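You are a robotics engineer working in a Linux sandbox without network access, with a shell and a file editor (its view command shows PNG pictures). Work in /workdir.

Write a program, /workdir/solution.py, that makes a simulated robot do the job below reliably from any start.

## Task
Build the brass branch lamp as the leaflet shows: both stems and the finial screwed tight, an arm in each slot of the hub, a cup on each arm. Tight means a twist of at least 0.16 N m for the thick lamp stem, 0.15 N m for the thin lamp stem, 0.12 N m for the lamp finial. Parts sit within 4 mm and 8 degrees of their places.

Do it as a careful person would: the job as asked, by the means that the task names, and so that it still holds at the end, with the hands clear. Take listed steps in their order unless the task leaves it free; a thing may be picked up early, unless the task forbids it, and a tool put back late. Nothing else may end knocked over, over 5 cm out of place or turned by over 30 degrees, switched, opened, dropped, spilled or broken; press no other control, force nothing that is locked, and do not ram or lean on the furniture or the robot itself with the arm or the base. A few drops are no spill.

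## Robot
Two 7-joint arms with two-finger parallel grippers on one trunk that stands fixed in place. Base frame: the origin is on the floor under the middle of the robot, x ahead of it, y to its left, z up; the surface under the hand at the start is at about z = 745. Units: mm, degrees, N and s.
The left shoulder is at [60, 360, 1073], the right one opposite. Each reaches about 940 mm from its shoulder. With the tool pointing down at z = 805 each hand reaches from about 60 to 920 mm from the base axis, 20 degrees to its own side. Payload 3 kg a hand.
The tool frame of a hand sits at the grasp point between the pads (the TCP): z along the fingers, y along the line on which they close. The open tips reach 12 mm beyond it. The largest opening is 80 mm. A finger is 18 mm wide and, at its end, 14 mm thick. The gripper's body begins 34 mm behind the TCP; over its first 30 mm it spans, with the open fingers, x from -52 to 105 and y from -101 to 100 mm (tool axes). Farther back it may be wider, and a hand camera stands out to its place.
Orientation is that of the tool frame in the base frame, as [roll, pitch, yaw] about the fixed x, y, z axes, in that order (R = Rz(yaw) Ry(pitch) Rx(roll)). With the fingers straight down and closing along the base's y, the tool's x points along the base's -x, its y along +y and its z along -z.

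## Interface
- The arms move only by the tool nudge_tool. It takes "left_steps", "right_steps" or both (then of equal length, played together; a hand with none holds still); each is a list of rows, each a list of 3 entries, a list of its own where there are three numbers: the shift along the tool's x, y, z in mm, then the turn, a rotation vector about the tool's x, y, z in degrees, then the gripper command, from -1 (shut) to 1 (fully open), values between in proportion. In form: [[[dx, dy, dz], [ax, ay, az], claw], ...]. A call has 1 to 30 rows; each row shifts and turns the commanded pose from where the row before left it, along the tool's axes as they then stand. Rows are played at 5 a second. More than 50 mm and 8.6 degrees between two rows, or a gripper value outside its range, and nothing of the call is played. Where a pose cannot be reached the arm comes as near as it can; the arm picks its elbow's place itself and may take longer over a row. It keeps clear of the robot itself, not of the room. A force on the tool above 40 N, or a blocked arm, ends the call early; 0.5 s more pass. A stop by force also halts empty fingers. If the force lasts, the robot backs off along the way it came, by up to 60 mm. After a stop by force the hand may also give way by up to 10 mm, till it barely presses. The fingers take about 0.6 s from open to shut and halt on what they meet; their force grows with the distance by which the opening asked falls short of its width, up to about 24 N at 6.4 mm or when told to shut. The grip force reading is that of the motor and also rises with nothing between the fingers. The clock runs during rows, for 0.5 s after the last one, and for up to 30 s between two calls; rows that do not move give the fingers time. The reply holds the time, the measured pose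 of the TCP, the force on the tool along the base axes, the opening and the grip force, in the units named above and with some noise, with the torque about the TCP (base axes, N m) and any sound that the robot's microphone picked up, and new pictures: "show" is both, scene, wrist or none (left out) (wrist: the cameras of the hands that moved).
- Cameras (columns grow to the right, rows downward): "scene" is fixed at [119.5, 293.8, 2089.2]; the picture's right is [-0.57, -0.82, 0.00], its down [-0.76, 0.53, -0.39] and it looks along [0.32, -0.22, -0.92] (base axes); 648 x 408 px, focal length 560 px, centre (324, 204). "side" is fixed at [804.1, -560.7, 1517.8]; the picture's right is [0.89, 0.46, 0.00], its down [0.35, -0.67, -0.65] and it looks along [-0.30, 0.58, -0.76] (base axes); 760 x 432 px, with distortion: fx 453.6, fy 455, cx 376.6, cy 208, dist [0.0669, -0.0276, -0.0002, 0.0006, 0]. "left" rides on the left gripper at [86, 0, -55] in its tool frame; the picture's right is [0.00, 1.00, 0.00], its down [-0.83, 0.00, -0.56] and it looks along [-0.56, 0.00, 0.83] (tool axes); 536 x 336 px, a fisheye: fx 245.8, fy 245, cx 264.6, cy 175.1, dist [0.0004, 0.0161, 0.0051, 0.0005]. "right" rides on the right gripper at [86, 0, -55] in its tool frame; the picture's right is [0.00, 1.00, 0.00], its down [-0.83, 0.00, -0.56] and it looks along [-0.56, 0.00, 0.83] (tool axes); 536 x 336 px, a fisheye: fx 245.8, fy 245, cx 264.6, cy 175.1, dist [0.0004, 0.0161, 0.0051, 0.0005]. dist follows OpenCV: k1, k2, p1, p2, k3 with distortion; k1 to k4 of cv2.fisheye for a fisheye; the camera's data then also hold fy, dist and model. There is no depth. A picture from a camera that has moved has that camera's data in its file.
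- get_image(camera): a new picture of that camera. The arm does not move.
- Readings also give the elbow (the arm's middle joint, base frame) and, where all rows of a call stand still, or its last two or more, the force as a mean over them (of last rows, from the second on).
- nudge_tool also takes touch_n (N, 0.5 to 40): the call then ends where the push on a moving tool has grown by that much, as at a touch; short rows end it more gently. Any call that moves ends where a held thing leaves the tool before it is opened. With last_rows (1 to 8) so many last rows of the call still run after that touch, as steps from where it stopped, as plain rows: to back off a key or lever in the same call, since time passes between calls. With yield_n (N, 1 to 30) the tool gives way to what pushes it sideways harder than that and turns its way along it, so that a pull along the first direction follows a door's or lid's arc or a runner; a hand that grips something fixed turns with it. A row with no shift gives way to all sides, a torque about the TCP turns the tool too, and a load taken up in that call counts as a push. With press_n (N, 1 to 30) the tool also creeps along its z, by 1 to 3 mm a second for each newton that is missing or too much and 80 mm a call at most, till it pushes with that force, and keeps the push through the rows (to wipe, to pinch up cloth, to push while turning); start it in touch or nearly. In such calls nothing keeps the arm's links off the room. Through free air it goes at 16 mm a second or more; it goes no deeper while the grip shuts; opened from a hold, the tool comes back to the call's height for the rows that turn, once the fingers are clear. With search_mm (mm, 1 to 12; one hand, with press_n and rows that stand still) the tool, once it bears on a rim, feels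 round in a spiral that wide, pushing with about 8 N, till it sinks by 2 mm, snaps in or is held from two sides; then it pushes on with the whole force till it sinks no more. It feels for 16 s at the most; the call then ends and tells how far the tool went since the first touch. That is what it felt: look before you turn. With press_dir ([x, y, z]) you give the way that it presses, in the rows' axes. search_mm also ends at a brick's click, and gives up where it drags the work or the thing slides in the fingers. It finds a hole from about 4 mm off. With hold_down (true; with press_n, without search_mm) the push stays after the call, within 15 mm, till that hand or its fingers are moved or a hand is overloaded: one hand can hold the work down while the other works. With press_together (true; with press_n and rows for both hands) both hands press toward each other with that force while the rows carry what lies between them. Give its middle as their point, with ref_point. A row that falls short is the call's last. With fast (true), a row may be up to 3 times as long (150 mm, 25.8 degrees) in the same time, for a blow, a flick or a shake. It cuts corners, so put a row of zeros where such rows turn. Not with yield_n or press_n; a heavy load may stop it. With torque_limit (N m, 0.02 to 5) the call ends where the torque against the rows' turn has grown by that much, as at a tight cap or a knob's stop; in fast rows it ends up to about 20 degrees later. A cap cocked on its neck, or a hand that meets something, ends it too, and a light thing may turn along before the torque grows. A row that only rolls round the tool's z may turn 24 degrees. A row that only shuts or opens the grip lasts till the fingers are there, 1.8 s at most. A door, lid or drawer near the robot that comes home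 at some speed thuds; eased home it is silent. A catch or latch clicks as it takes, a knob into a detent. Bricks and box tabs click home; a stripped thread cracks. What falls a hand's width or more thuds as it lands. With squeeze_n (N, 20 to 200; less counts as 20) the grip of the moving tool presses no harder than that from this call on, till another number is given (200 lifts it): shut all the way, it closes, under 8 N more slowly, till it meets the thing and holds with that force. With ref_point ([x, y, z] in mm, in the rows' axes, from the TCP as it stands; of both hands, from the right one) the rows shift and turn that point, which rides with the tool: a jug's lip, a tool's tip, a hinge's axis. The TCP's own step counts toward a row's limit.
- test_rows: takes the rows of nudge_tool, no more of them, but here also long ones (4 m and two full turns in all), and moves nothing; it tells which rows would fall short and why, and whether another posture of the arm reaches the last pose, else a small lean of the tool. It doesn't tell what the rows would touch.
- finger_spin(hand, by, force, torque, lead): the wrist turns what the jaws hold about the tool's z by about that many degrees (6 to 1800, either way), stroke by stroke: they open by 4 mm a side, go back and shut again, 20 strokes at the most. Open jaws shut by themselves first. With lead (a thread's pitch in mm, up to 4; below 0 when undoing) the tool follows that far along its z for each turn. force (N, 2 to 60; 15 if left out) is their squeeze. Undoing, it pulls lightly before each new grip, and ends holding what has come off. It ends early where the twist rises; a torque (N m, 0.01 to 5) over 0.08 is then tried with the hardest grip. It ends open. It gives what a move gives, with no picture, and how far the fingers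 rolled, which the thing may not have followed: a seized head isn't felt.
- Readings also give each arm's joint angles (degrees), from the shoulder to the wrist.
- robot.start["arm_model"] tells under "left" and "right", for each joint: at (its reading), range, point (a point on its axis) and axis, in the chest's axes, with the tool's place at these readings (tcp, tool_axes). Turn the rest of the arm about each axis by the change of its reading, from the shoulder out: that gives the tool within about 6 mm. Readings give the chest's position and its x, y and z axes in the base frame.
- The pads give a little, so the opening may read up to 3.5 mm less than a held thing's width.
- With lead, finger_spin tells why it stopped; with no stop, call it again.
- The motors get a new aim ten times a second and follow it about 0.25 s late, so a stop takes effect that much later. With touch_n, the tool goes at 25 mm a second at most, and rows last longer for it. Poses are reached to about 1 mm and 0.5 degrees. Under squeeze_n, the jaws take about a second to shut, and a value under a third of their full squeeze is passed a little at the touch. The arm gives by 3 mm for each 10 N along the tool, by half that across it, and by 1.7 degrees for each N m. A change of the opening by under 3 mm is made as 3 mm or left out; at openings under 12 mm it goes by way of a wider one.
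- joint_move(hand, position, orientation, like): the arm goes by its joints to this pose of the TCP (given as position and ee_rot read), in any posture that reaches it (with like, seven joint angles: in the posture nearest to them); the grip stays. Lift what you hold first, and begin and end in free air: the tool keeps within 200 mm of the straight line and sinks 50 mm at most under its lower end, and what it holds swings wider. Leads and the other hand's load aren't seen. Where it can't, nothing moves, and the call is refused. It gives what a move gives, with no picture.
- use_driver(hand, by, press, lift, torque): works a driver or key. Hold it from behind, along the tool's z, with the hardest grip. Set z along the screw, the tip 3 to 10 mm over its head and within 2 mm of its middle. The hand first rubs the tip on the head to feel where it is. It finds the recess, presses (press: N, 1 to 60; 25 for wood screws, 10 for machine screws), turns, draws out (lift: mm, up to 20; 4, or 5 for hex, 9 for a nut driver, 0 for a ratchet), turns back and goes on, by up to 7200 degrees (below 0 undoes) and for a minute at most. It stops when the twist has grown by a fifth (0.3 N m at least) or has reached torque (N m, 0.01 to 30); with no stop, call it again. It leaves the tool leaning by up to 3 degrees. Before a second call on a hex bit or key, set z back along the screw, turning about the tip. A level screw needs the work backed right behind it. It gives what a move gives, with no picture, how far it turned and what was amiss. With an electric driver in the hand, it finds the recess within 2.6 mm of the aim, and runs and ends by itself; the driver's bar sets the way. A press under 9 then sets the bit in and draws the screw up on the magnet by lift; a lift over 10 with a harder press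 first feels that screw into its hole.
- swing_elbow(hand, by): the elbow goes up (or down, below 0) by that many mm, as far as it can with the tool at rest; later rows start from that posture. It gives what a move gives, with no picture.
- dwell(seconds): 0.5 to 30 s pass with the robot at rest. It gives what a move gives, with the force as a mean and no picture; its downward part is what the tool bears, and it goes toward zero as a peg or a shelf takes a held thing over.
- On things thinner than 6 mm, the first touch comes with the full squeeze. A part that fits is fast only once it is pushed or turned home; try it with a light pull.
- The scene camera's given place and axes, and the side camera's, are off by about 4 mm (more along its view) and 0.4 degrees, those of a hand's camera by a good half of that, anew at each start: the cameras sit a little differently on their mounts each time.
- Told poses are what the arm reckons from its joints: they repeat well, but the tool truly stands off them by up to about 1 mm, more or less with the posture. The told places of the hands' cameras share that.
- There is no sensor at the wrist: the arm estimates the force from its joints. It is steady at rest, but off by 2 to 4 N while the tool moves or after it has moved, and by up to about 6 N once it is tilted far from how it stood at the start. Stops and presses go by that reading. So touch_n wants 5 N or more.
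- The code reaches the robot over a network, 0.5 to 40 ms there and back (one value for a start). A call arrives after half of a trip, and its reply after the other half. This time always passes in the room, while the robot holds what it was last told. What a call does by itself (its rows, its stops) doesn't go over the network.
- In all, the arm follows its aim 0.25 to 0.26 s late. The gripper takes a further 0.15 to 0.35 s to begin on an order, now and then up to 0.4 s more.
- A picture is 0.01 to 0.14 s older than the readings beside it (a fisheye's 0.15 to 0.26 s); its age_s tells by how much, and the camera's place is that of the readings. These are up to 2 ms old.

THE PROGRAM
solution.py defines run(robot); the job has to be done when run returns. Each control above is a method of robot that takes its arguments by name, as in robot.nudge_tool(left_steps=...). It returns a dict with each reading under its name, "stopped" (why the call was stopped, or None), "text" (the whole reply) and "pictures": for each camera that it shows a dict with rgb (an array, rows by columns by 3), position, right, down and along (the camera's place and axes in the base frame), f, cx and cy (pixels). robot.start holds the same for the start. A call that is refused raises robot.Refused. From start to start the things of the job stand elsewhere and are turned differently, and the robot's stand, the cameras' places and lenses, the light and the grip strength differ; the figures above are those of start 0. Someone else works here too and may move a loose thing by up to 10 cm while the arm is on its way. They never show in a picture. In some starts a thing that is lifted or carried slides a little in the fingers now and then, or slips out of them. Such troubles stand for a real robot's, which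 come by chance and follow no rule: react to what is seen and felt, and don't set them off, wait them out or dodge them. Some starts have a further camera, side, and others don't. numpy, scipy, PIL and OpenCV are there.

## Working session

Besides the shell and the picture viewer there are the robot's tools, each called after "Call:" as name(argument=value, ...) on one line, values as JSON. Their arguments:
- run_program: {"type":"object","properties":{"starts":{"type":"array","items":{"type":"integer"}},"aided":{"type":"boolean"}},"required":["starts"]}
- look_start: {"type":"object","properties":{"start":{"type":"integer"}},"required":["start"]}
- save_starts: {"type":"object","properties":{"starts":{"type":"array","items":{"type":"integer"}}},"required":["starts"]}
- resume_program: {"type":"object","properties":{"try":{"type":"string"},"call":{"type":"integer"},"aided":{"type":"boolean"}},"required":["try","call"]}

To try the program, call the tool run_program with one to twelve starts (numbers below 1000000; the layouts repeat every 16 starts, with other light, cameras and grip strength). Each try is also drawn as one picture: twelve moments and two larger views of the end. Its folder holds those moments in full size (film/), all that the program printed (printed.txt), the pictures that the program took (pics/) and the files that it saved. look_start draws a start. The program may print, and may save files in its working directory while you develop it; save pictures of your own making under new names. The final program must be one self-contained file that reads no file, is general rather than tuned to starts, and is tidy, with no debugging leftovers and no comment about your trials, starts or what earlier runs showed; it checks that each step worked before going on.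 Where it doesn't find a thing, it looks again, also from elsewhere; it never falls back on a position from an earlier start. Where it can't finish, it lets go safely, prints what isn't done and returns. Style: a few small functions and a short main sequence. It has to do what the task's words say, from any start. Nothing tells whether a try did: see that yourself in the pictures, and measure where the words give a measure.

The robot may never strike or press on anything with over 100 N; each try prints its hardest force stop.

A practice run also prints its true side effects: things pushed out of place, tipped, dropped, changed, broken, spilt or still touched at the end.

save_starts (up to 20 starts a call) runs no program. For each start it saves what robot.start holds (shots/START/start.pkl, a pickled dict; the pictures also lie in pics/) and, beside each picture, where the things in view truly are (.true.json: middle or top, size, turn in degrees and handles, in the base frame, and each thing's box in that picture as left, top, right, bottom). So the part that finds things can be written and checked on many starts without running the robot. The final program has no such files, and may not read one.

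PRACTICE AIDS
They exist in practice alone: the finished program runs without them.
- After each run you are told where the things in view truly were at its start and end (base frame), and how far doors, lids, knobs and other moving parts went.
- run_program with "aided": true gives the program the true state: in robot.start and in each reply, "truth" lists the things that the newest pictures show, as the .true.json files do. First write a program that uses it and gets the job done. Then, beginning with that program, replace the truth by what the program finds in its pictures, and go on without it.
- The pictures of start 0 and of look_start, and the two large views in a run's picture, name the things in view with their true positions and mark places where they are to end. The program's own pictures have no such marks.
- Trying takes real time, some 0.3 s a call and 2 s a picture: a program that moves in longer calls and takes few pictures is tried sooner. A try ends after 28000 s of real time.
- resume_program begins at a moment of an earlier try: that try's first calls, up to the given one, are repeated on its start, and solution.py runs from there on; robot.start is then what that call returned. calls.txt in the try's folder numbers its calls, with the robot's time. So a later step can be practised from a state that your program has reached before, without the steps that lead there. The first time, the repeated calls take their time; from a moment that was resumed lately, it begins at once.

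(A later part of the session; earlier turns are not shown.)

```bash
cd /workdir; cat src/d_search.py src/e_kin.py src/f_body.py src/g_hand.py
```

```text
# ---------------------------------------------------------------- finding the parts

class Brass:
    """How surely each small cell over the board is brass, from what several views show along it."""

    CELL = np.array([2.0, 2.0, 4.0])

    def __init__(self, views, board):
        self.origin = np.r_[board - [300, 600], TABLE - 4]
        size = (300, 600, 29)
        axes = [self.origin[i] + 2 * (np.arange(0, size[i], 4) + 1.5) for i in (0, 1)]
        coarse = np.stack(np.meshgrid(self.origin[2] + 4 * np.arange(size[2]), *axes, indexing="ij"), -1)
        total, count = np.zeros((2, size[2], size[0], size[1]), np.float32)
        for view in views:
            brass = cv2.dilate(view.layers[..., BRASS], np.ones((2, 2))) * view.open
            layers = np.dstack([brass, view.open]).astype(np.float32)
            for level, pixels in enumerate(view.project(coarse[..., [1, 2, 0]]).astype(np.float32)):
                seen = sample(layers, cv2.resize(pixels, None, fx=4, fy=4))
                total[level] += seen[..., 0]
                count[level] += seen[..., 1]
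        self.cells = np.ascontiguousarray(np.moveaxis((total / np.maximum(count, 2)) ** 2, 0, 2))
        self.free = np.zeros(size[:2], bool)
        self.free[45:240, 45:-45] = True
        self.claimed = []   # the middles of the parts found

    def index(self, offsets):
        return np.rint(offsets / self.CELL).astype(int) @ (np.array(self.cells.strides) // 4)

    def columns(self, points):
        return tuple(np.rint((points[:, :2] - self.origin[:2]) / 2).astype(int).T)

    def claim(self, shape, place):
        """Marks the brass of a part as explained; tells whether the part is a new one."""
        middle = apply(place, shape.middle)
        if any(norm(middle - other) < 8 for other in self.claimed):
            return False
        self.claimed.append(middle)
        for x, y in zip(*self.columns(apply(place, shape.cloud))):
            self.free[max(x - 1, 0):x + 2, max(y - 1, 0):y + 2] = False
        return True

    def match(self, shape, attitude, floor):
        """Scores and poses of a part that rests in this way, one for each place where it might."""
        core = apply(attitude, shape.core)
        points = apply(attitude, shape.cloud) - core
        around = np.vstack(apply(yaws(45), 5 * X)[:, None] + points)
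        around = around[cKDTree(points[:, :2]).query(around[:, :2])[0] > 4.3]
        turns = turn(Z, np.arange(0, shape.step if abs(attitude[2, 2]) > 0.9999 else 360, 8))
        inner, outer = (self.index(apply(turns, np.random.default_rng(0).choice(p, 70))) for p in (points, around))
        height = floor - points[:, 2].min()
        cells = np.argwhere((self.cells[:, :, round((height - self.origin[2]) / 4)] > 0.4) & self.free)
        spots = np.c_[cells * 2 + self.origin[:2], np.full(len(cells), height)]
        flat, anchors = self.cells.ravel(), self.index(spots - self.origin)[:, None]
        spot, yaw = np.nonzero(flat[anchors[..., None] + inner[:, :12]].mean(2) > 0.45)
        scores = flat[anchors[spot] + inner[yaw]].mean(1) - flat[anchors[spot] + outer[yaw]].mean(1)
        keep = scores > 0.25
        return scores[keep], pose(position=spots[spot[keep]]) @ turns[yaw[keep]] @ shift(*-core) @ attitude


FLAT, ASKEW = [6, 6, 0.3, 0.3, 0.3, 15], [6, 6, 4, 7, 7, 15]


def fit_resting(shape, guess, views):
    """Fits a part that rests flat, or else one that leans on something."""
    best = fit(shape, guess, views, FLAT)
    if 0.3 < best.support < 0.85:
        askew = fit(shape, best.pose, views, ASKEW)
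        best = max(best, askew._replace(merit=0.85 * askew.merit), key=lambda result: result.merit)
    return best


def search(brass, views, shape, wanted, floors, likely=np.zeros((0, 4, 4))):
    """Finds up to so many parts of a shape, trying the likely poses first; returns their poses."""
    matches = [brass.match(shape, attitude, floor) for attitude in shape.rests for floor in floors]
    scores, poses = (np.concatenate(column) for column in zip((np.full(len(likely), 9), likely), *matches))
    favour = np.where(poses[:, 2, 2] > 0.999, 1.1, 1)
    scores, middles, found = scores * favour, apply(poses, shape.middle), []
    for _ in range(wanted + len(likely) + 4):
        scores *= brass.free[brass.columns(apply(poses, shape.core))]
        if len(found) == wanted or not scores.any():
            break
        near = np.flatnonzero((norm(middles - middles[scores.argmax()]) < 16) & (scores > 0.65 * scores.max()))
        top = scores.max()   #DEV
        fits = []
        while len(fits) < 8 and scores[near].any():
            best = near[scores[near].argmax()]
            result = fit_resting(shape, poses[best], views)
            fits.append(result._replace(merit=result.merit * favour[best]))
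            distance, angle = gap(poses[near], poses[best])
            scores[near[(distance < 12) & (angle < 10)]] = 0
        best = max(fits, key=lambda result: result.merit)
        search.log.append((shape, best.pose, [round(float(f[1]), 2) for f in fits], top))  #DEV
        if best.support > 0.6 and brass.claim(shape, best.pose):
            found.append(best.pose)
    return found
search.log = []  #DEV


def find_board(views):
    """The middle of the green board."""
    xs, ys = np.arange(200, 1100, 2.0), np.arange(-700, 800, 2.0)
    grid = np.stack(np.broadcast_arrays(xs[:, None], ys, BOARD), -1)
    votes = np.zeros(grid.shape[:2], np.float32)
    for view in views:
        red, green, blue = cv2.split(view.layers[..., :3])
        votes += sample(np.float32(np.where((green > 1.25 * red + 3) & (green > 1.1 * blue), 1, -1) * view.open), view.project(grid))
    cover = cv2.blur(np.clip(votes, -1, 1), (401, 161), borderType=cv2.BORDER_CONSTANT)
    row, column = np.unravel_index(cover.argmax(), cover.shape)
    return np.array([xs[row], ys[column]])


def landmarks(brass):
    """Rough poses of the round parts that stand upright on the board."""
    found = []
    for shape in (FOOT, DISH, HUB, THICK, CUP):
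        scores, poses = brass.match(shape, np.eye(4), BOARD)
        for _ in range(KIT[shape]):
            if scores.max(initial=0) > 0.5:
                found.append((shape, poses[scores.argmax()]))
                brass.claim(*found[-1])
                scores *= norm(poses[:, :2, 3] - found[-1][1][:2, 3]) > 35
    return found


def calibrate(views, parts):
    """Finds how the cameras sit on their mounts, along with the poses of parts that stand on the board."""
    hands = list(dict.fromkeys(view.hand for view in views))
    prior = np.diag(np.array([3, 3, 4, 0.4, 0.4, 0.4] * len(hands) + [9, 9, 0.1, 0.1, 0.1, 20] * len(parts)) ** -2.0)
    change = np.zeros((len(hands) + len(parts), 6))
    for reach in (14, 12, 10, 8, 6, 4, 3, 3):
        normal, pull = prior.copy(), -prior @ change.ravel()
        for number, (shape, place) in enumerate(parts, len(hands)):
            place = shift(*change[number, :3]) @ place @ turn(change[number, 3:])
            for view in views:
                errors, slopes, points, good, seen = measure(view, shape, place, reach)
                if reach < 5 and good < 0.5 * seen:
                    continue
                rows = np.zeros((len(errors),) + change.shape)
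                rows[:, number] = change_slopes(slopes, points, pose(position=place[:3, 3]))
                rows[:, hands.index(view.hand)] = -change_slopes(slopes, points, view.frame)
                rows = rows.reshape(len(errors), change.size)
                normal += rows.T @ rows
                pull += rows.T @ errors
        change += np.linalg.solve(normal, pull).reshape(-1, 6)
        for hand, error in zip(hands, change):
            hand.camera_error = changed(error)
    return change  #DEV


# ---------------------------------------------------------------- arms

class Chain:
    """The kinematics of one arm."""

    def __init__(self, start, name):
        model = start["arm_model"][name]
        chest = pose(np.transpose(start["chest axes"]), start["chest position"])
        axes = np.array(model["axis"]) @ chest[:3, :3].T
        self.axes = axes / norm(axes)[:, None]
        self.points = apply(chest, model["point"])
        self.cross = np.cross(np.eye(3), self.axes[:, None])
        self.at = np.array(model["at"])
        self.tool = chest @ pose(Rotation.from_matrix(np.transpose(model["tool_axes"])).as_matrix(), model["tcp"])
        self.spin = np.sign(self.axes[6] @ self.tool[:3, 2])   # the last joint's way for a clockwise roll
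        self.low, self.high = np.transpose(model["range"]) + [[6], [-6]]
        self.low[[3, 5]] = 36, 4   # short of a stretched elbow and a straight wrist

    def forward(self, joints):
        """The tool's poses, and the points and axes of the joints, for rows of joint angles."""
        angle = np.radians(joints - self.at)[..., None, None]
        turns = np.eye(3) + np.sin(angle) * self.cross + (1 - np.cos(angle)) * (self.cross @ self.cross)
        moves = pose(turns, self.points - (turns @ self.points[..., None])[..., 0])
        for i in range(1, 7):
            moves[:, i] = moves[:, i - 1] @ moves[:, i]
        points = apply(moves, self.points[:, None])[:, :, 0]
        return moves[:, 6] @ self.tool, points, (moves[..., :3, :3] @ self.axes[..., None])[..., 0]

    def solve(self, goals, seeds, rounds=8):
        """Joint angles near the seeds for the tool's poses, and how awkward they are: endlessly if out of reach."""
        joints, free = np.array(np.broadcast_to(seeds, (len(goals), 7)), float), [0, 1, 3, 4, 5]
        for _ in range(rounds):
            tool, points, axes = self.forward(joints)
            error = np.hstack([(goals - tool)[:, :3, 3] / 300, (goals - tool)[:, :3, 2]])
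            slope = np.dstack([np.cross(axes, tool[:, None, :3, 3] - points) / 300, np.cross(axes, tool[:, None, :3, 2])])
            slope = slope[:, free]
            step = np.linalg.solve(slope @ np.swapaxes(slope, 1, 2) + 2e-3 * np.eye(5), slope @ error[..., None])[..., 0]
            step = np.degrees(step) / np.maximum(1, np.abs(step).max(1, keepdims=True) / 0.7)
            joints[:, free] = np.clip(joints[:, free] + step, self.low[free], self.high[free])
        roll, middle = inverse(tool) @ goals, (self.low[6] + self.high[6]) / 2
        joints[:, 6] += self.spin * np.degrees(np.arctan2(roll[:, 1, 0], roll[:, 0, 0]))
        joints[:, 6] = middle + (joints[:, 6] - middle + 180) % 360 - 180
        spare = np.minimum(joints - self.low, self.high - joints)
        awkward = (np.clip(2 - spare / 12, 0, None) ** 2).sum(1) + np.abs(joints[:, 2]) / 60
        return joints, np.where((norm(error) < 0.004) & (spare[:, 6] > 0), awkward, np.inf)

    def reach(self, goals):
        """Like solve, with the elbow upright or, where that is awkward, swung to either side."""
        joints, awkward = self.solve(goals, [0, 20, 0, 110, 0, 60, 0], 11)
        for swing in (-30, 30):
            bad = np.flatnonzero(awkward > 0.6)
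            other, cost = self.solve(goals[bad], [-swing / 2, 20, swing, 110, 0, 60, 0], 11)
            better = cost < awkward[bad]
            joints[bad[better]], awkward[bad[better]] = other[better], cost[better]
        return joints, awkward

    def links(self, joints):
        """For each row of joint angles, the balls that cover the arm down to its wrist."""
        tool, points, axes = self.forward(joints)
        shoulder, elbow, wrist = points[:, 0], points[:, 3], points[:, 5]
        balls = [(shoulder + share * (points[:, 2] - shoulder), 80) for share in (0.3, 0.55, 0.8)]
        balls += [(elbow + side * axes[:, 3], 72) for side in (-50, 50)]
        backward, rightward = (axes[:, i] * np.sign(self.axes[i] @ way) for i, way in ((4, -X), (5, -Y)))
        balls += [(wrist + back * backward + side * rightward, 64)   # the forearm bends to the right of the wrist
                  for back, side in ((340, 0), (280, 0), (220, 0), (170, 40), (115, 62), (60, 75), (0, 80), (0, 40), (0, -10))]
        balls += [(apply(tool, -back * Z), 60) for back in (250, 195)]
        return np.stack([as_balls(*ball) for ball in balls], 1)


# ---------------------------------------------------------------- the room that a hand takes

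BODY = np.array([[(-30, 30), (-102, 102), (-150, -34)],     # palm
                 [(-52, 0), (-18, 18), (-85, -45)],         # plug
                 [(65, 105), (-22, 22), (-78, -34)],        # camera
                 [(0, 85), (-12, 12), (-105, -60)],         # its bracket
                 [(-45, 45), (-45, 45), (-262, -90)]])      # wrist
FINGER = np.array([[(-9, 9), (0, 16), (-7, 12)], [(-10, 10), (6, 23), (-16, -7)], [(-10, 10), (6, 27), (-34, -16)]])
BODY_SKIN, FINGER_SKIN = skin([box(*b) for b in BODY], 13), skin([box(*b) for b in FINGER], 3.5)
BODY_CORNERS, FINGER_CORNERS = (np.vstack([box(*b) for b in boxes]) for boxes in (BODY, FINGER))
PLAY = 7   # how far each finger opens beyond what it is to take


def as_balls(points, radius=0):
    return np.concatenate([points, np.full(points.shape[:-1] + (1,), radius)], -1)


def finger_points(width, points=FINGER_SKIN):
    one = points + width / 2 * Y
    return np.vstack([one, one * [1, -1, 1]])


def hand_boxes(width):
    """The boxes that hide things from a camera, a little larger than the hand."""
    one = FINGER + width / 2 * Y[:, None]
    return np.sort(np.vstack([BODY, one, one * [[1], [-1], [1]]])) + (-1.5, 1.5)


def hand_balls(tool, *widths):
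    """Balls that cover a hand with its fingers at these openings."""
    fingers = np.vstack([finger_points(width) for width in widths])
    return np.vstack([as_balls(apply(tool, BODY_SKIN)), as_balls(apply(tool, fingers))])


def hand_room(tools, widths, balls, play=PLAY):
    """How near a hand at each of these poses comes to the balls, with its fingers shut to a width or opened."""
    local = inverse(tools)[:, :3].astype(np.float32) @ np.c_[balls[:, :3], np.ones(len(balls))].T.astype(np.float32)
    x, y, z = local[:, 0], np.abs(local[:, 1]), local[:, 2]
    beside = y - np.float32(np.reshape(widths, (-1, 1)) / 2)
    beside -= np.clip(beside - 10, 0, play)
    room = np.full(x.shape, 99 + balls[:, 3], np.float32)
    for boxes, offsets in ((BODY, (x, y, z)), (FINGER, (x, beside, z))):
        for limits in boxes.tolist():
            outside = [np.maximum(low - along, along - high) for along, (low, high) in zip(offsets, limits)]
            np.minimum(room, np.maximum(np.maximum(*outside[:2]), outside[2]), out=room)
    return (room - np.float32(balls[:, 3])).min(1, initial=99)


def ball_room(rows, balls):
    """How near each row of balls comes to the other balls."""
    gaps = (cdist(rows.reshape(-1, 4)[:, :3], balls[:, :3]) - balls[:, 3]).min(1, initial=999)
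    return (gaps.reshape(rows.shape[:2]) - rows[..., 3]).min(1)


# ---------------------------------------------------------------- parts and hands

class Part:
    """A part, at an offset from what carries it: another part, a hand or nothing."""

    def __init__(self, shape, offset, carrier=None):
        self.shape, self.offset, self.carrier = shape, offset, carrier

    @property
    def pose(self):
        return self.carrier.pose @ self.offset if self.carrier else self.offset

    def put(self, place, carrier=None):
        self.offset, self.carrier = inverse(carrier.pose) @ place if carrier else place, carrier

    @property
    def cloud(self):
        return apply(self.pose, self.shape.cloud)


class Hand:
    """One arm with its gripper and its camera."""

    def __init__(self, robot, name):
        self.robot, self.name, self.chain = robot, name, Chain(robot.start, name)
        self.camera_error, self.opening = np.eye(4), 80
        self.part = self.hold = None   # what it holds, and by which of that shape's grasps
        self.read(robot.start)
        self.aim = self.pose

    def read(self, reply):
        position, angles, self.joints, self.width, self.force, self.torque = (
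            np.array(reply[f"{self.name}_{key}"])
            for key in ("position", "ee_rot", "joint angles", "grip_width", "force", "wrist_torque"))
        self.pose = pose(Rotation.from_euler("xyz", angles, degrees=True).as_matrix(), position)
        log_reply(self, reply)   #DEV
        return reply

    def play(self, path=(), still=0, **options):
        """Leads the tool through poses; tells whether nothing stopped it."""
        poses = np.array([self.aim, *path])
        steps = [*(inverse(poses[:-1]) @ poses[1:]), *[np.eye(4)] * still]
        rows = [[step[:3, 3].round(4).tolist(), rotation_vector(step).round(4).tolist(), float(self.opening / 40 - 1)]
                for step in steps]
        for first in range(0, len(rows), 30):
            reply = self.robot.nudge_tool(**{self.name + "_steps": rows[first:first + 30]}, show="none", **options)
            if self.read(reply)["stopped"]:
                break
        free = not reply["stopped"] and gap(self.pose, poses[-1])[0] < 8
        self.aim = poses[-1] if free else self.pose
        return free

    def go(self, goal, step=25, **options):
        return self.play(line(self.aim, goal, step), **options)

    def mishap(self):
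        """The trouble behind a move that was cut short."""
        lost = self.part and self.empty
        return Trouble(f"the {self.part.shape.name} has slipped out" if lost else f"the {self.name} arm was stopped on its way")

    def move(self, goal, step=25):
        if not self.go(goal, step):
            raise self.mishap()

    def feel(self, goal, step=5, force=6):
        """Goes straight to a pose till something is in the way; returns how far short of it the tool stays."""
        for _ in range(5):
            before = gap(self.pose, goal)[0]
            if self.go(goal, step, touch_n=force) or not 2.5 < gap(self.pose, goal)[0] < before - 1.5:
                break
        return gap(self.pose, goal)[0]

    def swing(self, goal, joints):
        """Goes to a pose by the joints; where the tool lies flat the arm's own planner is not trusted with the way."""
        angles = np.linspace(self.joints, joints, 2 + int(np.abs(joints - self.joints).sum() / 8))
        tools = np.array([*self.chain.forward(angles[:-1])[0], goal])
        last = np.flatnonzero(tools[:, 2, 2] < -0.6).max(initial=0)
        done = last if last and self.jump(tools[last], angles[last]) else 0
        if done < len(tools) - 1:
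            self.play(tools[done + 1:], fast=True)
            if gap(self.pose, goal)[0] < 8 and np.abs(joints - self.joints).max() > 12:
                self.jump(goal, joints)
        if gap(self.pose, goal)[0] > 8:
            raise self.mishap()

    def jump(self, goal, joints):
        """One move by the joints; tells whether the robot took it on."""
        angles = Rotation.from_matrix(goal[:3, :3]).as_euler("xyz", degrees=True)
        try:
            reply = self.read(self.robot.joint_move(hand=self.name, position=goal[:3, 3].tolist(),
                                                    orientation=angles.tolist(), like=joints.tolist()))
        except self.robot.Refused:
            log("REFUSED", joints)  #DEV
            return False
        if np.abs(joints - self.joints).max() > 8: log("POSTURE", joints)  #DEV
        self.aim = self.pose
        if reply["stopped"]:
            raise self.mishap()
        return True

    def grip(self, opening):
        self.opening = min(opening, 80)
        if not self.play(still=1):
            self.play(still=1)

    def look(self):
        time.sleep(0.3)   # a picture is that old
        picture = self.robot.get_image(camera=self.name)["pictures"][self.name]
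        log_picture(self, picture)   #DEV
        return View(picture, self, [(hand.pose, hand_boxes(hand.width)) for hand in (self, self.other)])

    @property
    def empty(self):
        return not self.part or self.width < 0.4 * self.part.shape.widths[self.hold]

    @property
    def grasp(self):
        """The tool's pose on the part that it holds."""
        return inverse(self.part.offset)

    def balls(self, joints=None):
        """The whole arm as an obstacle: as it stands, or at these joint angles."""
        tool = self.pose if joints is None else self.chain.forward(joints[None])[0][0]
        links = self.chain.links((self.joints if joints is None else joints)[None])[0]
        pillar = as_balls(self.chain.points[0] - np.outer((0, 90, 180, 270), Z), 105)
        return np.vstack([hand_balls(tool, self.width)[::3], links[:-2], pillar])

    @property
    def parked(self):
        """Its joint angles when it is out of the way."""
        return np.array([-8, -20, 0, 140, 0, 60, np.clip(self.joints[6], -185, 95)])

    def effort(self, joints):
        """The cost of going to each row of joint angles, and of getting away again."""
        return np.abs(joints - self.joints).max(1) / 100 + norm((joints - self.parked)[:, :6]) / 60
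```

```bash
cd /workdir; cat src/h_bench.py src/i_plan.py
```

```text
# ---------------------------------------------------------------- the bench

BACK = shift(z=np.array([0, -25, -60]))   # the way of the tool out of a grasp
BLOCKS = as_balls(np.vstack(apply(RACK, skin([box((-11, 11), (-16, 16), (0, 20))], 4))))
LEAFLET = as_balls(np.array([(170 + 0.736 * z, y, z - 8) for z in range(0, 270, 11) for y in range(-330, 331, 20)]))


def design():
    """The places of all parts in the finished lamp, each on its carrier, in the leaflet's order."""
    column = [Part(FOOT, np.eye(4))]
    for shape in COLUMN:
        column.append(Part(shape, shift(z=shape.seat), column[-1]))
    arms = [Part(ARM, slot, column[2]) for slot in IN_SLOTS]
    return column + arms + [Part(CUP, PIN @ shift(z=CUP.seat), arm) for arm in arms]


class Bench:
    """What the robot knows: where the board is, which parts lie loose and which make up the lamp so far."""

    def __init__(self, robot):
        self.hands = left, right = Hand(robot, "left"), Hand(robot, "right")
        left.other, right.other = right, left
        self.board = find_board([View(robot.start["pictures"][hand.name], hand) for hand in self.hands])
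        self.loose, self.lamp, self.places = [], [], design()
        self.slack = []    # screwed parts that have not been felt to be tight
        self.missed = []   # the tool's poses at picks that failed

    def vacant(self):
        return [place for place in self.places if place not in self.lamp]

    def missing(self, shape):
        return KIT[shape] - sum(part.shape is shape for part in self.parts())

    def parts(self):
        return self.loose + self.lamp + [hand.part for hand in self.hands if hand.part]

    def obstacles(self, without=None):
        fixed = np.vstack([BLOCKS, LEAFLET]) + [*self.board, BOARD, 0]
        return np.vstack([fixed] + [as_balls(part.cloud) for part in self.parts() if part is not without])

    def height(self, points):
        """How high the lowest of each row of points is above the board or the table."""
        on_board = (np.abs(points[..., :2] - self.board) < (163, 403)).all(-1)
        return (points[..., 2] - np.where(on_board, BOARD, TABLE)).min(-1)

    def tip_height(self, tools, widths):
        """The height of the fingers, shut to these widths or opened."""
        return self.height(np.hstack([apply(tools @ shift(y=side * (widths / 2 + play)), FINGER_CORNERS * [1, side, 1])
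                                      for side in (-1, 1) for play in (0, PLAY)]))

    def room(self, hand, tools, joints, widths, balls, play=PLAY, load=np.zeros((0, 3))):
        """How near a hand, its arm and its load come to the balls or to the board, at each pose."""
        if not len(tools):
            return np.zeros(0)
        near = (np.abs(balls[:, :3] - tools[:, :3, 3].mean(0)) < np.ptp(tools[:, :3, 3], axis=0) + 270).all(1)
        sparse = (balls[:, 3] > 0) | (np.arange(len(balls)) % 5 == 0)
        arm = np.hstack([hand.chain.links(joints), as_balls(apply(tools, load), 2)])
        return np.min([hand_room(tools, widths, balls[near], play), ball_room(arm, balls[sparse]),
                       self.height(apply(tools, BODY_CORNERS)), self.height(arm[..., :3] - arm[..., 3:] * Z)], 0)

    def rate(self, hand, ways, widths, without=None, other=None):
        """The cost of each way, a row of the tool's poses, and the joint angles at its poses.

        The other arm counts as parked unless its balls are given.
        """
        balls = np.vstack([self.obstacles(without), hand.other.balls(hand.other.parked) if other is None else other])
        angles, awkward = hand.chain.reach(ways[:, 0])
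        joints, room, widths = [], np.full(len(ways), 99.0), np.broadcast_to(widths, len(ways))
        for tools in np.swapaxes(ways, 0, 1):
            joints.append(hand.chain.solve(tools, angles, 5))
            awkward = np.where(np.abs(joints[-1][0] - angles).max(1) < 45, np.maximum(awkward, joints[-1][1]), np.inf)
            angles, live = joints[-1][0], np.isfinite(awkward) & (room > 1)
            room[live] = np.minimum(room[live], self.room(hand, tools[live], angles[live], widths[live], balls))
        return awkward + np.where(room > 1, 10 / np.maximum(room, 1), np.inf), np.stack([q for q, _ in joints], 1)


# ---------------------------------------------------------------- getting about

def cheapest_route(stations, risk):
    """The stations between the first and the second on the cheapest route, or None; risks are weighed only when needed."""
    costs, weighed = 30 + (np.abs(stations[:, None] - stations) * [2, 2, 1, 2, 1, 1, 1]).max(2), set()
    while len(weighed) < 700:
        totals, onward = dijkstra(costs.T, indices=1, return_predecessors=True)
        if np.isinf(totals[0]):
            break
        route = [0]
        while route[-1] != 1:
            route.append(onward[route[-1]])
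        legs = set(zip(route, route[1:])) - weighed
        if not legs:
            log("  travel vias", len(route) - 2, "of", len(stations), "checked", len(weighed), "cost %.0f" % totals[0])  #DEV
            return stations[route[1:-1]]
        for leg in legs:
            costs[leg] += risk(*stations[list(leg)])
        weighed |= legs


def travel(bench, hand, goal, joints):
    """Takes a hand through free air to a pose, by the quickest route that keeps clear of everything."""
    balls = np.vstack([bench.obstacles(hand.part)[::3], hand.other.balls()])
    load = apply(hand.part.offset, hand.part.shape.cloud[::8]) if hand.part else np.zeros((0, 3))

    def room(angles):
        tools = hand.chain.forward(angles)[0]
        tips = bench.tip_height(tools, np.full(len(tools), hand.width))
        return np.minimum(bench.room(hand, tools, angles, hand.width, balls, 0, load), tips), tools[:, :3, 3]

    def around(place, seed):
        steps = box((-70, 0), (0, 130 * np.sign(hand.chain.points[0, 1])), (0, 50, 110, 190))[1:]
        angles, awkward = hand.chain.solve(np.array([*shift(*steps.T) @ place, place @ BACK[2]]), seed)
        return angles[np.isfinite(awkward) & (np.abs(angles - seed).max(1) < 80)]

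    def risk(first, last):
        rooms, spots = room(np.linspace(first, last, 4 + int(np.abs(first - last).max() / 5)))
        lack = (np.minimum(22, (end_rooms + 0.3 * cdist(spots, places)).min(1)) - 4 - rooms).max()
        bulge = norm(spots - np.linspace(spots[0], spots[-1], len(spots))).max()
        sag = min(spots[0, 2], spots[-1, 2]) - spots[:, 2].min()
        return np.inf if lack > 9 or bulge > 150 or sag > 35 else 40 * max(lack, 0)

    ends = np.array([hand.joints, joints])
    end_rooms, places = room(ends)
    vias = np.vstack([around(hand.pose, hand.joints), around(goal, joints), ends.mean(0), (*hand.parked[:6], ends[:, 6].mean())])
    for count in (0, 100, 250):   # where the plain stations are not enough, others are scattered between the ends
        blends = np.random.default_rng(count).dirichlet([0.4, 0.4, 0.2], (count, 7)) @ np.vstack([ends, hand.parked])
        strays = np.random.default_rng(count).normal(np.diagonal(blends, 0, 1, 2), (12, 12, 0, 12, 12, 12, 12))
        stations = np.vstack([vias, np.clip(strays, hand.chain.low, hand.chain.high)])
        rooms, spots = room(stations)
        inside = (np.abs(spots - (560, 0, 1030)) < (260, 560, 230)).all(1)
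        route = cheapest_route(np.vstack([ends, stations[(rooms > 15) & inside]]), risk)
        if route is not None:
            for via in route:
                hand.swing(hand.chain.forward(via[None])[0][0], via)
            return hand.swing(goal, joints)
    raise Trouble(f"the {hand.name} hand finds no clear route")


def park(bench, hand):
    if np.abs(hand.joints - hand.parked).max() > 12:
        travel(bench, hand, hand.chain.forward(hand.parked[None])[0][0], hand.parked)


def sights(target, headings, slopes, distances, glances=(0,)):
    """The tool's poses in which its camera sees a target, along a heading and down a slope, so far off its own axis."""
    heading, slope, distance, glance = np.transpose(list(product(headings, slopes, distances, glances)))
    eyes = shift(*target) @ turn(Z, heading) @ turn(Y, 90 + slope) @ shift(z=-distance)
    return eyes @ turn(Z, 90) @ turn(X, glance) @ inverse(MOUNT)


def peek(bench, hand, tools, costs, other=None):
    """Takes a picture from the best of these poses; returns a list that is empty if there is room at none."""
    rating, joints = bench.rate(hand, tools[:, None], hand.width, hand.part, other)
    best = np.argmin(rating + costs + hand.effort(joints[:, 0]) / 2)
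    if np.isinf(rating[best]):
        return []
    log("  peek", hand.name, "rating %.1f cost %.1f" % (rating[best], costs[best]), "eye", (tools[best] @ MOUNT)[:3, 3], "tilt %.0f" % np.degrees(np.arccos(-tools[best, 2, 2])))  #DEV
    if other is None:
        park(bench, hand.other)
    travel(bench, hand, tools[best], joints[best, 0])
    return [hand.look()]


def peek_from(bench, hand, eye, heading, slope):
    """Takes a picture from a point, or from farther back if there is no room."""
    distances = np.arange(0, 200, 30)
    return peek(bench, hand, sights(eye, [heading], [slope], distances), distances / 60)


# ---------------------------------------------------------------- looking round

def survey(bench, aside=0):
    """Looks over the whole board and finds the loose parts; the first time it also calibrates the cameras."""
    views, turned = [], []
    for hand, side in zip(bench.hands, (1, -1)):
        for x, y, slope in ((-110, 110, 75), (-40, 110, 58), (-40, 310, 58), (-110, 310, 75)):
            views += peek_from(bench, hand, (*bench.board + (x, side * y + aside), 985), 0, slope)
        for heading in (90, -90) * (not bench.lamp):
            turned += peek_from(bench, hand, (*bench.board + (-60, 250 * side + 20 - 86 * np.sign(heading)), 945), heading, 56)
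    if not bench.lamp:
        change = calibrate(views + turned, landmarks(Brass(views, bench.board)))
        log("calibration", change[:2].ravel())  #DEV
        bench.board = find_board(views)
    brass = Brass(views, bench.board)
    for place in search(brass, views, FOOT, 1, [BOARD]):
        if not bench.lamp and norm(place[:2, 3] - FOOT_SPOT - bench.board) < 8:
            bench.board = place[:2, 3] - FOOT_SPOT
        bench.lamp = bench.lamp or bench.places[:1]
        bench.lamp[0].put(shift(*place[:2, 3], BOARD))
    bench.loose = []
    for shape in list(KIT)[1:]:
        usual = ([BOARD, BOARD - 4, BOARD + 20], shift(*bench.board, BOARD) @ IN_RACK) if shape is ARM else ([BOARD],)
        for options in (usual, ([TABLE],)):
            if bench.missing(shape):
                bench.loose += [Part(shape, place) for place in search(brass, views, shape, bench.missing(shape), *options)]
    log_bench(bench)  #DEV


# ---------------------------------------------------------------- choosing grasps

HANDOVER, RELAY = 8, 12   # the costs of passing a part to the other hand, and of doing so by way of the board
HOVER = 5                 # how far above its carrier a part is aimed


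def seating_ways(bench, hand, shape, goal, grasps, widths):
    """For each grasp the least cost of seating the part with it, the part's pose then, the tool's way and the joint angles on it.

    The way leads from beside the goal to above it, down and back out.
    """
    goals = goal @ shape.turns
    tools = goals @ grasps[:, None]
    over = shift(z=shape.entry + HOVER) @ tools
    ways = np.stack([np.stack([over @ shift(0, side, -45), over, tools, tools @ BACK[2]], 2) for side in (-60, 60)], 2)
    ways = ways.reshape(-1, 4, 4, 4)
    cost, joints = bench.rate(hand, ways, np.repeat(widths, 2 * len(goals)), hand.part)
    cost += (shape is not ARM) * (np.abs(ways[:, 1, 0, 1]) + hand.effort(joints[:, 0]) / 9)   # fingers left and right, in sight
    crossing = (bench.lamp[0].pose - goal)[1, 3] * np.sign(hand.chain.points[0, 1])
    cost += np.clip(crossing - 12, 0, 45)   # an arm that reaches past the lamp leaves the other no room to watch
    best = cost.reshape(len(grasps), -1).argmin(1)
    rows = best + 2 * len(goals) * np.arange(len(grasps))
    return cost[rows], goals[best // 2], ways[rows], joints[rows]


def meeting_places(bench, shape):
    """The poses of a part in which the hands may pass it, over the board: upright, or on its side if it may lie upside down."""
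    spots = np.array([(bench.board[0] - 110, y, z) for y in (-190, -70, 70, 190) for z in (900, 990, 1080)])
    tilts = turn(X, np.array([0, 90, -90] if shape in (HUB, DISH, CUP) else [0]))
    return (pose(position=spots)[:, None, None] @ tilts[:, None] @ yaws(30)).reshape(-1, 4, 4)


def crowding(shape, grasp, width, margin=2):
    """While one hand has this grasp, the cost of each turn of each grasp for the other hand."""
    balls = np.vstack([hand_balls(grasp, width, width + 2 * PLAY), hand_balls(grasp @ BACK[1], width + 2 * PLAY)[::3]])
    balls = balls[norm(balls[:, :3]) < 190]
    tools, widths = (shape.turns[:, None] @ shape.grasps).reshape(-1, 4, 4), np.tile(shape.widths, len(shape.turns))
    room = hand_room(tools, widths, balls)
    free = room > margin
    room[free] = np.minimum(room[free], hand_room(tools[free] @ BACK[1], widths[free], balls))
    return np.where(room > margin, 15 / np.maximum(room, 2), np.inf).reshape(len(shape.turns), -1)


@cache
def passes(bench, shape):
    """For each giving hand, the cost of a handover from each grasp to each grasp."""
    tools = meeting_places(bench, shape)[:, None, None] @ shape.turns[:, None] @ shape.grasps
    awkward = {hand: hand.chain.reach(tools.reshape(-1, 4, 4))[1].reshape(tools.shape[:3]) for hand in bench.hands}
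    tight = np.array([crowding(shape, *grasp) for grasp in zip(shape.grasps, shape.widths)])
    return {hand: HANDOVER + (awkward[hand][:, 0, :, None, None] + awkward[hand.other][:, None] + tight).min((0, 2))
            for hand in bench.hands}


def relay_cost(shape, direct):
    """For each grasp, the cost of setting the part down and picking it up anew: small if it then stands upright."""
    return RELAY + min(cost.min() for cost in direct.values()) + np.where(shape.seating & (shape is not ARM), 0, 35)


def prospects(bench, shape, goal):
    """For each hand and grasp, the cost of seating the part at once, and the least cost by any means."""
    direct = {hand: np.full(len(shape.grasps), np.inf) for hand in bench.hands}
    for hand, cost in direct.items():
        cost[shape.seating] = seating_ways(bench, hand, shape, goal, shape.grasps[shape.seating], shape.widths[shape.seating])[0]
    relayed = relay_cost(shape, direct)
    least = first = {hand: np.minimum(direct[hand], relayed) for hand in direct}
    for _ in range(3):
        least = {hand: np.minimum(first[hand], (passes(bench, shape)[hand] + least[hand.other]).min(1)) for hand in direct}
    return direct, least


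PLAIN = shift(y=np.array([0, -4, 4]))   # small changes to a grasp, and larger ones for a part that is hemmed in
STRAINED = turn(Y, np.array([0, -20, 20, -38, 38]))[:, None] @ turn(box((0, -11, 11), [0], (0, -14, 14)))
LIFT = shift(z=35)


def approaches(bench, part, changes):
    """The tool's poses on a loose part, levelled, changed and raised to clear the board, with their costs, grasps and turns."""
    shape, changes = part.shape, changes.reshape(-1, 4, 4)
    options = np.array(list(product(range(len(shape.turns)), range(len(shape.grasps)), (0, 1, 2), range(len(changes)))))
    ideal = part.pose @ shape.turns[options[:, 0]] @ shape.grasps[options[:, 1]]
    levelling = np.degrees(np.arctan2(ideal[:, 2, 1], -ideal[:, 2, 2])) * options[:, 2] / 2
    tools = ideal @ turn(X, levelling) @ changes[options[:, 3]]
    keep = (np.maximum(ideal, tools)[:, 2, 2] < -0.4) & (np.abs(levelling) < 25) & ((np.abs(levelling) > 2) | (options[:, 2] == 0))
    (turns, holds, _, change), ideal, tools, levelling = options[keep].T, ideal[keep], tools[keep], levelling[keep]
    widths, (aside, strain) = shape.widths[holds], gap(changes[change], np.eye(4))
    sunk = np.maximum(0.5 - bench.tip_height(tools, widths), 0)
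    tools = shift(z=sunk) @ tools
    loss = np.max([apply((tools - ideal) @ shift(y=side * widths / 2), 12 * Z)[:, 2] for side in (-1, 1)], 0)
    cost = (loss / 4) ** 2 + np.abs(levelling) / 30 + 3 * (1 + tools[:, 2, 2]) + aside / 2 + strain / 8
    keep = (loss < 7.5) & (widths + 2 * aside < 75)
    return tools[keep], cost[keep], holds[keep], turns[keep]


Pick = namedtuple("Pick", "cost hand part tool hold turn joints")


def picks_of(bench, hands, part, changes, least, earlier):
    """The ways to pick up a part, given the later costs of each grasp; those near an earlier choice are cheaper."""
    tools, cost, holds, turns = approaches(bench, part, changes)
    if earlier:
        cost += gap(tools, earlier.tool)[1] / 15 + gap(tools, earlier.tool)[0] / 10
    misses = sum((gap(tools, tool)[0] < 12) & (np.abs(tools[:, :3, 1] @ tool[:3, 1]) > 0.95) for tool in bench.missed)
    cost += np.where(misses < 2, 30 * misses, np.inf)
    cost += min(norm((part.pose - bench.lamp[0].pose)[:2, 3]), 200) / 15   # parts near the lamp go before it spreads
    ways = np.stack([tools, LIFT @ tools, tools @ BACK[1], tools @ BACK[2]], 1)
    for hand in hands:
        rating, joints = bench.rate(hand, ways, part.shape.widths[holds], part)
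        rating += cost + (least[hand][holds] if least else 0)
        for i in np.flatnonzero(np.isfinite(rating)):
            yield Pick(rating[i], hand, part, tools[i], holds[i], part.shape.turns[turns[i]], joints[i, -1])


def best_pick(bench, hands, parts, changes, least=None, earlier=None):
    """The cheapest way to pick up one of the parts, or None."""
    picks = [pick for part in parts for pick in picks_of(bench, hands, part, changes, least, earlier)]
    log("  strained", len(picks)) if changes is STRAINED else None  #DEV
    return min(picks, key=lambda pick: pick.cost, default=None)


def in_the_way(bench, parts, changes, least):
    """The loose parts that hinder what would otherwise be the best pick of one of these."""
    cleared = copy(bench)
    cleared.loose = []
    choice = best_pick(cleared, bench.hands, parts, changes, least)
    return [other for other in bench.loose if choice and other is not choice.part
            and hand_room(choice.tool @ BACK, choice.part.shape.widths[choice.hold], as_balls(other.cloud)).min() < 3]


def next_pick(bench, shape, least):
    """The best pick of a part of this shape or, if all are hemmed in, of a part that is in the way."""
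    parts = [part for part in bench.loose if part.shape is shape]
    for changes in (PLAIN, STRAINED):
        choice = (best_pick(bench, bench.hands, parts, changes, least)
                  or best_pick(bench, bench.hands, in_the_way(bench, parts, changes, least), changes))
        if choice:
            return choice
    raise Trouble(f"no {shape.name} can be taken")
```

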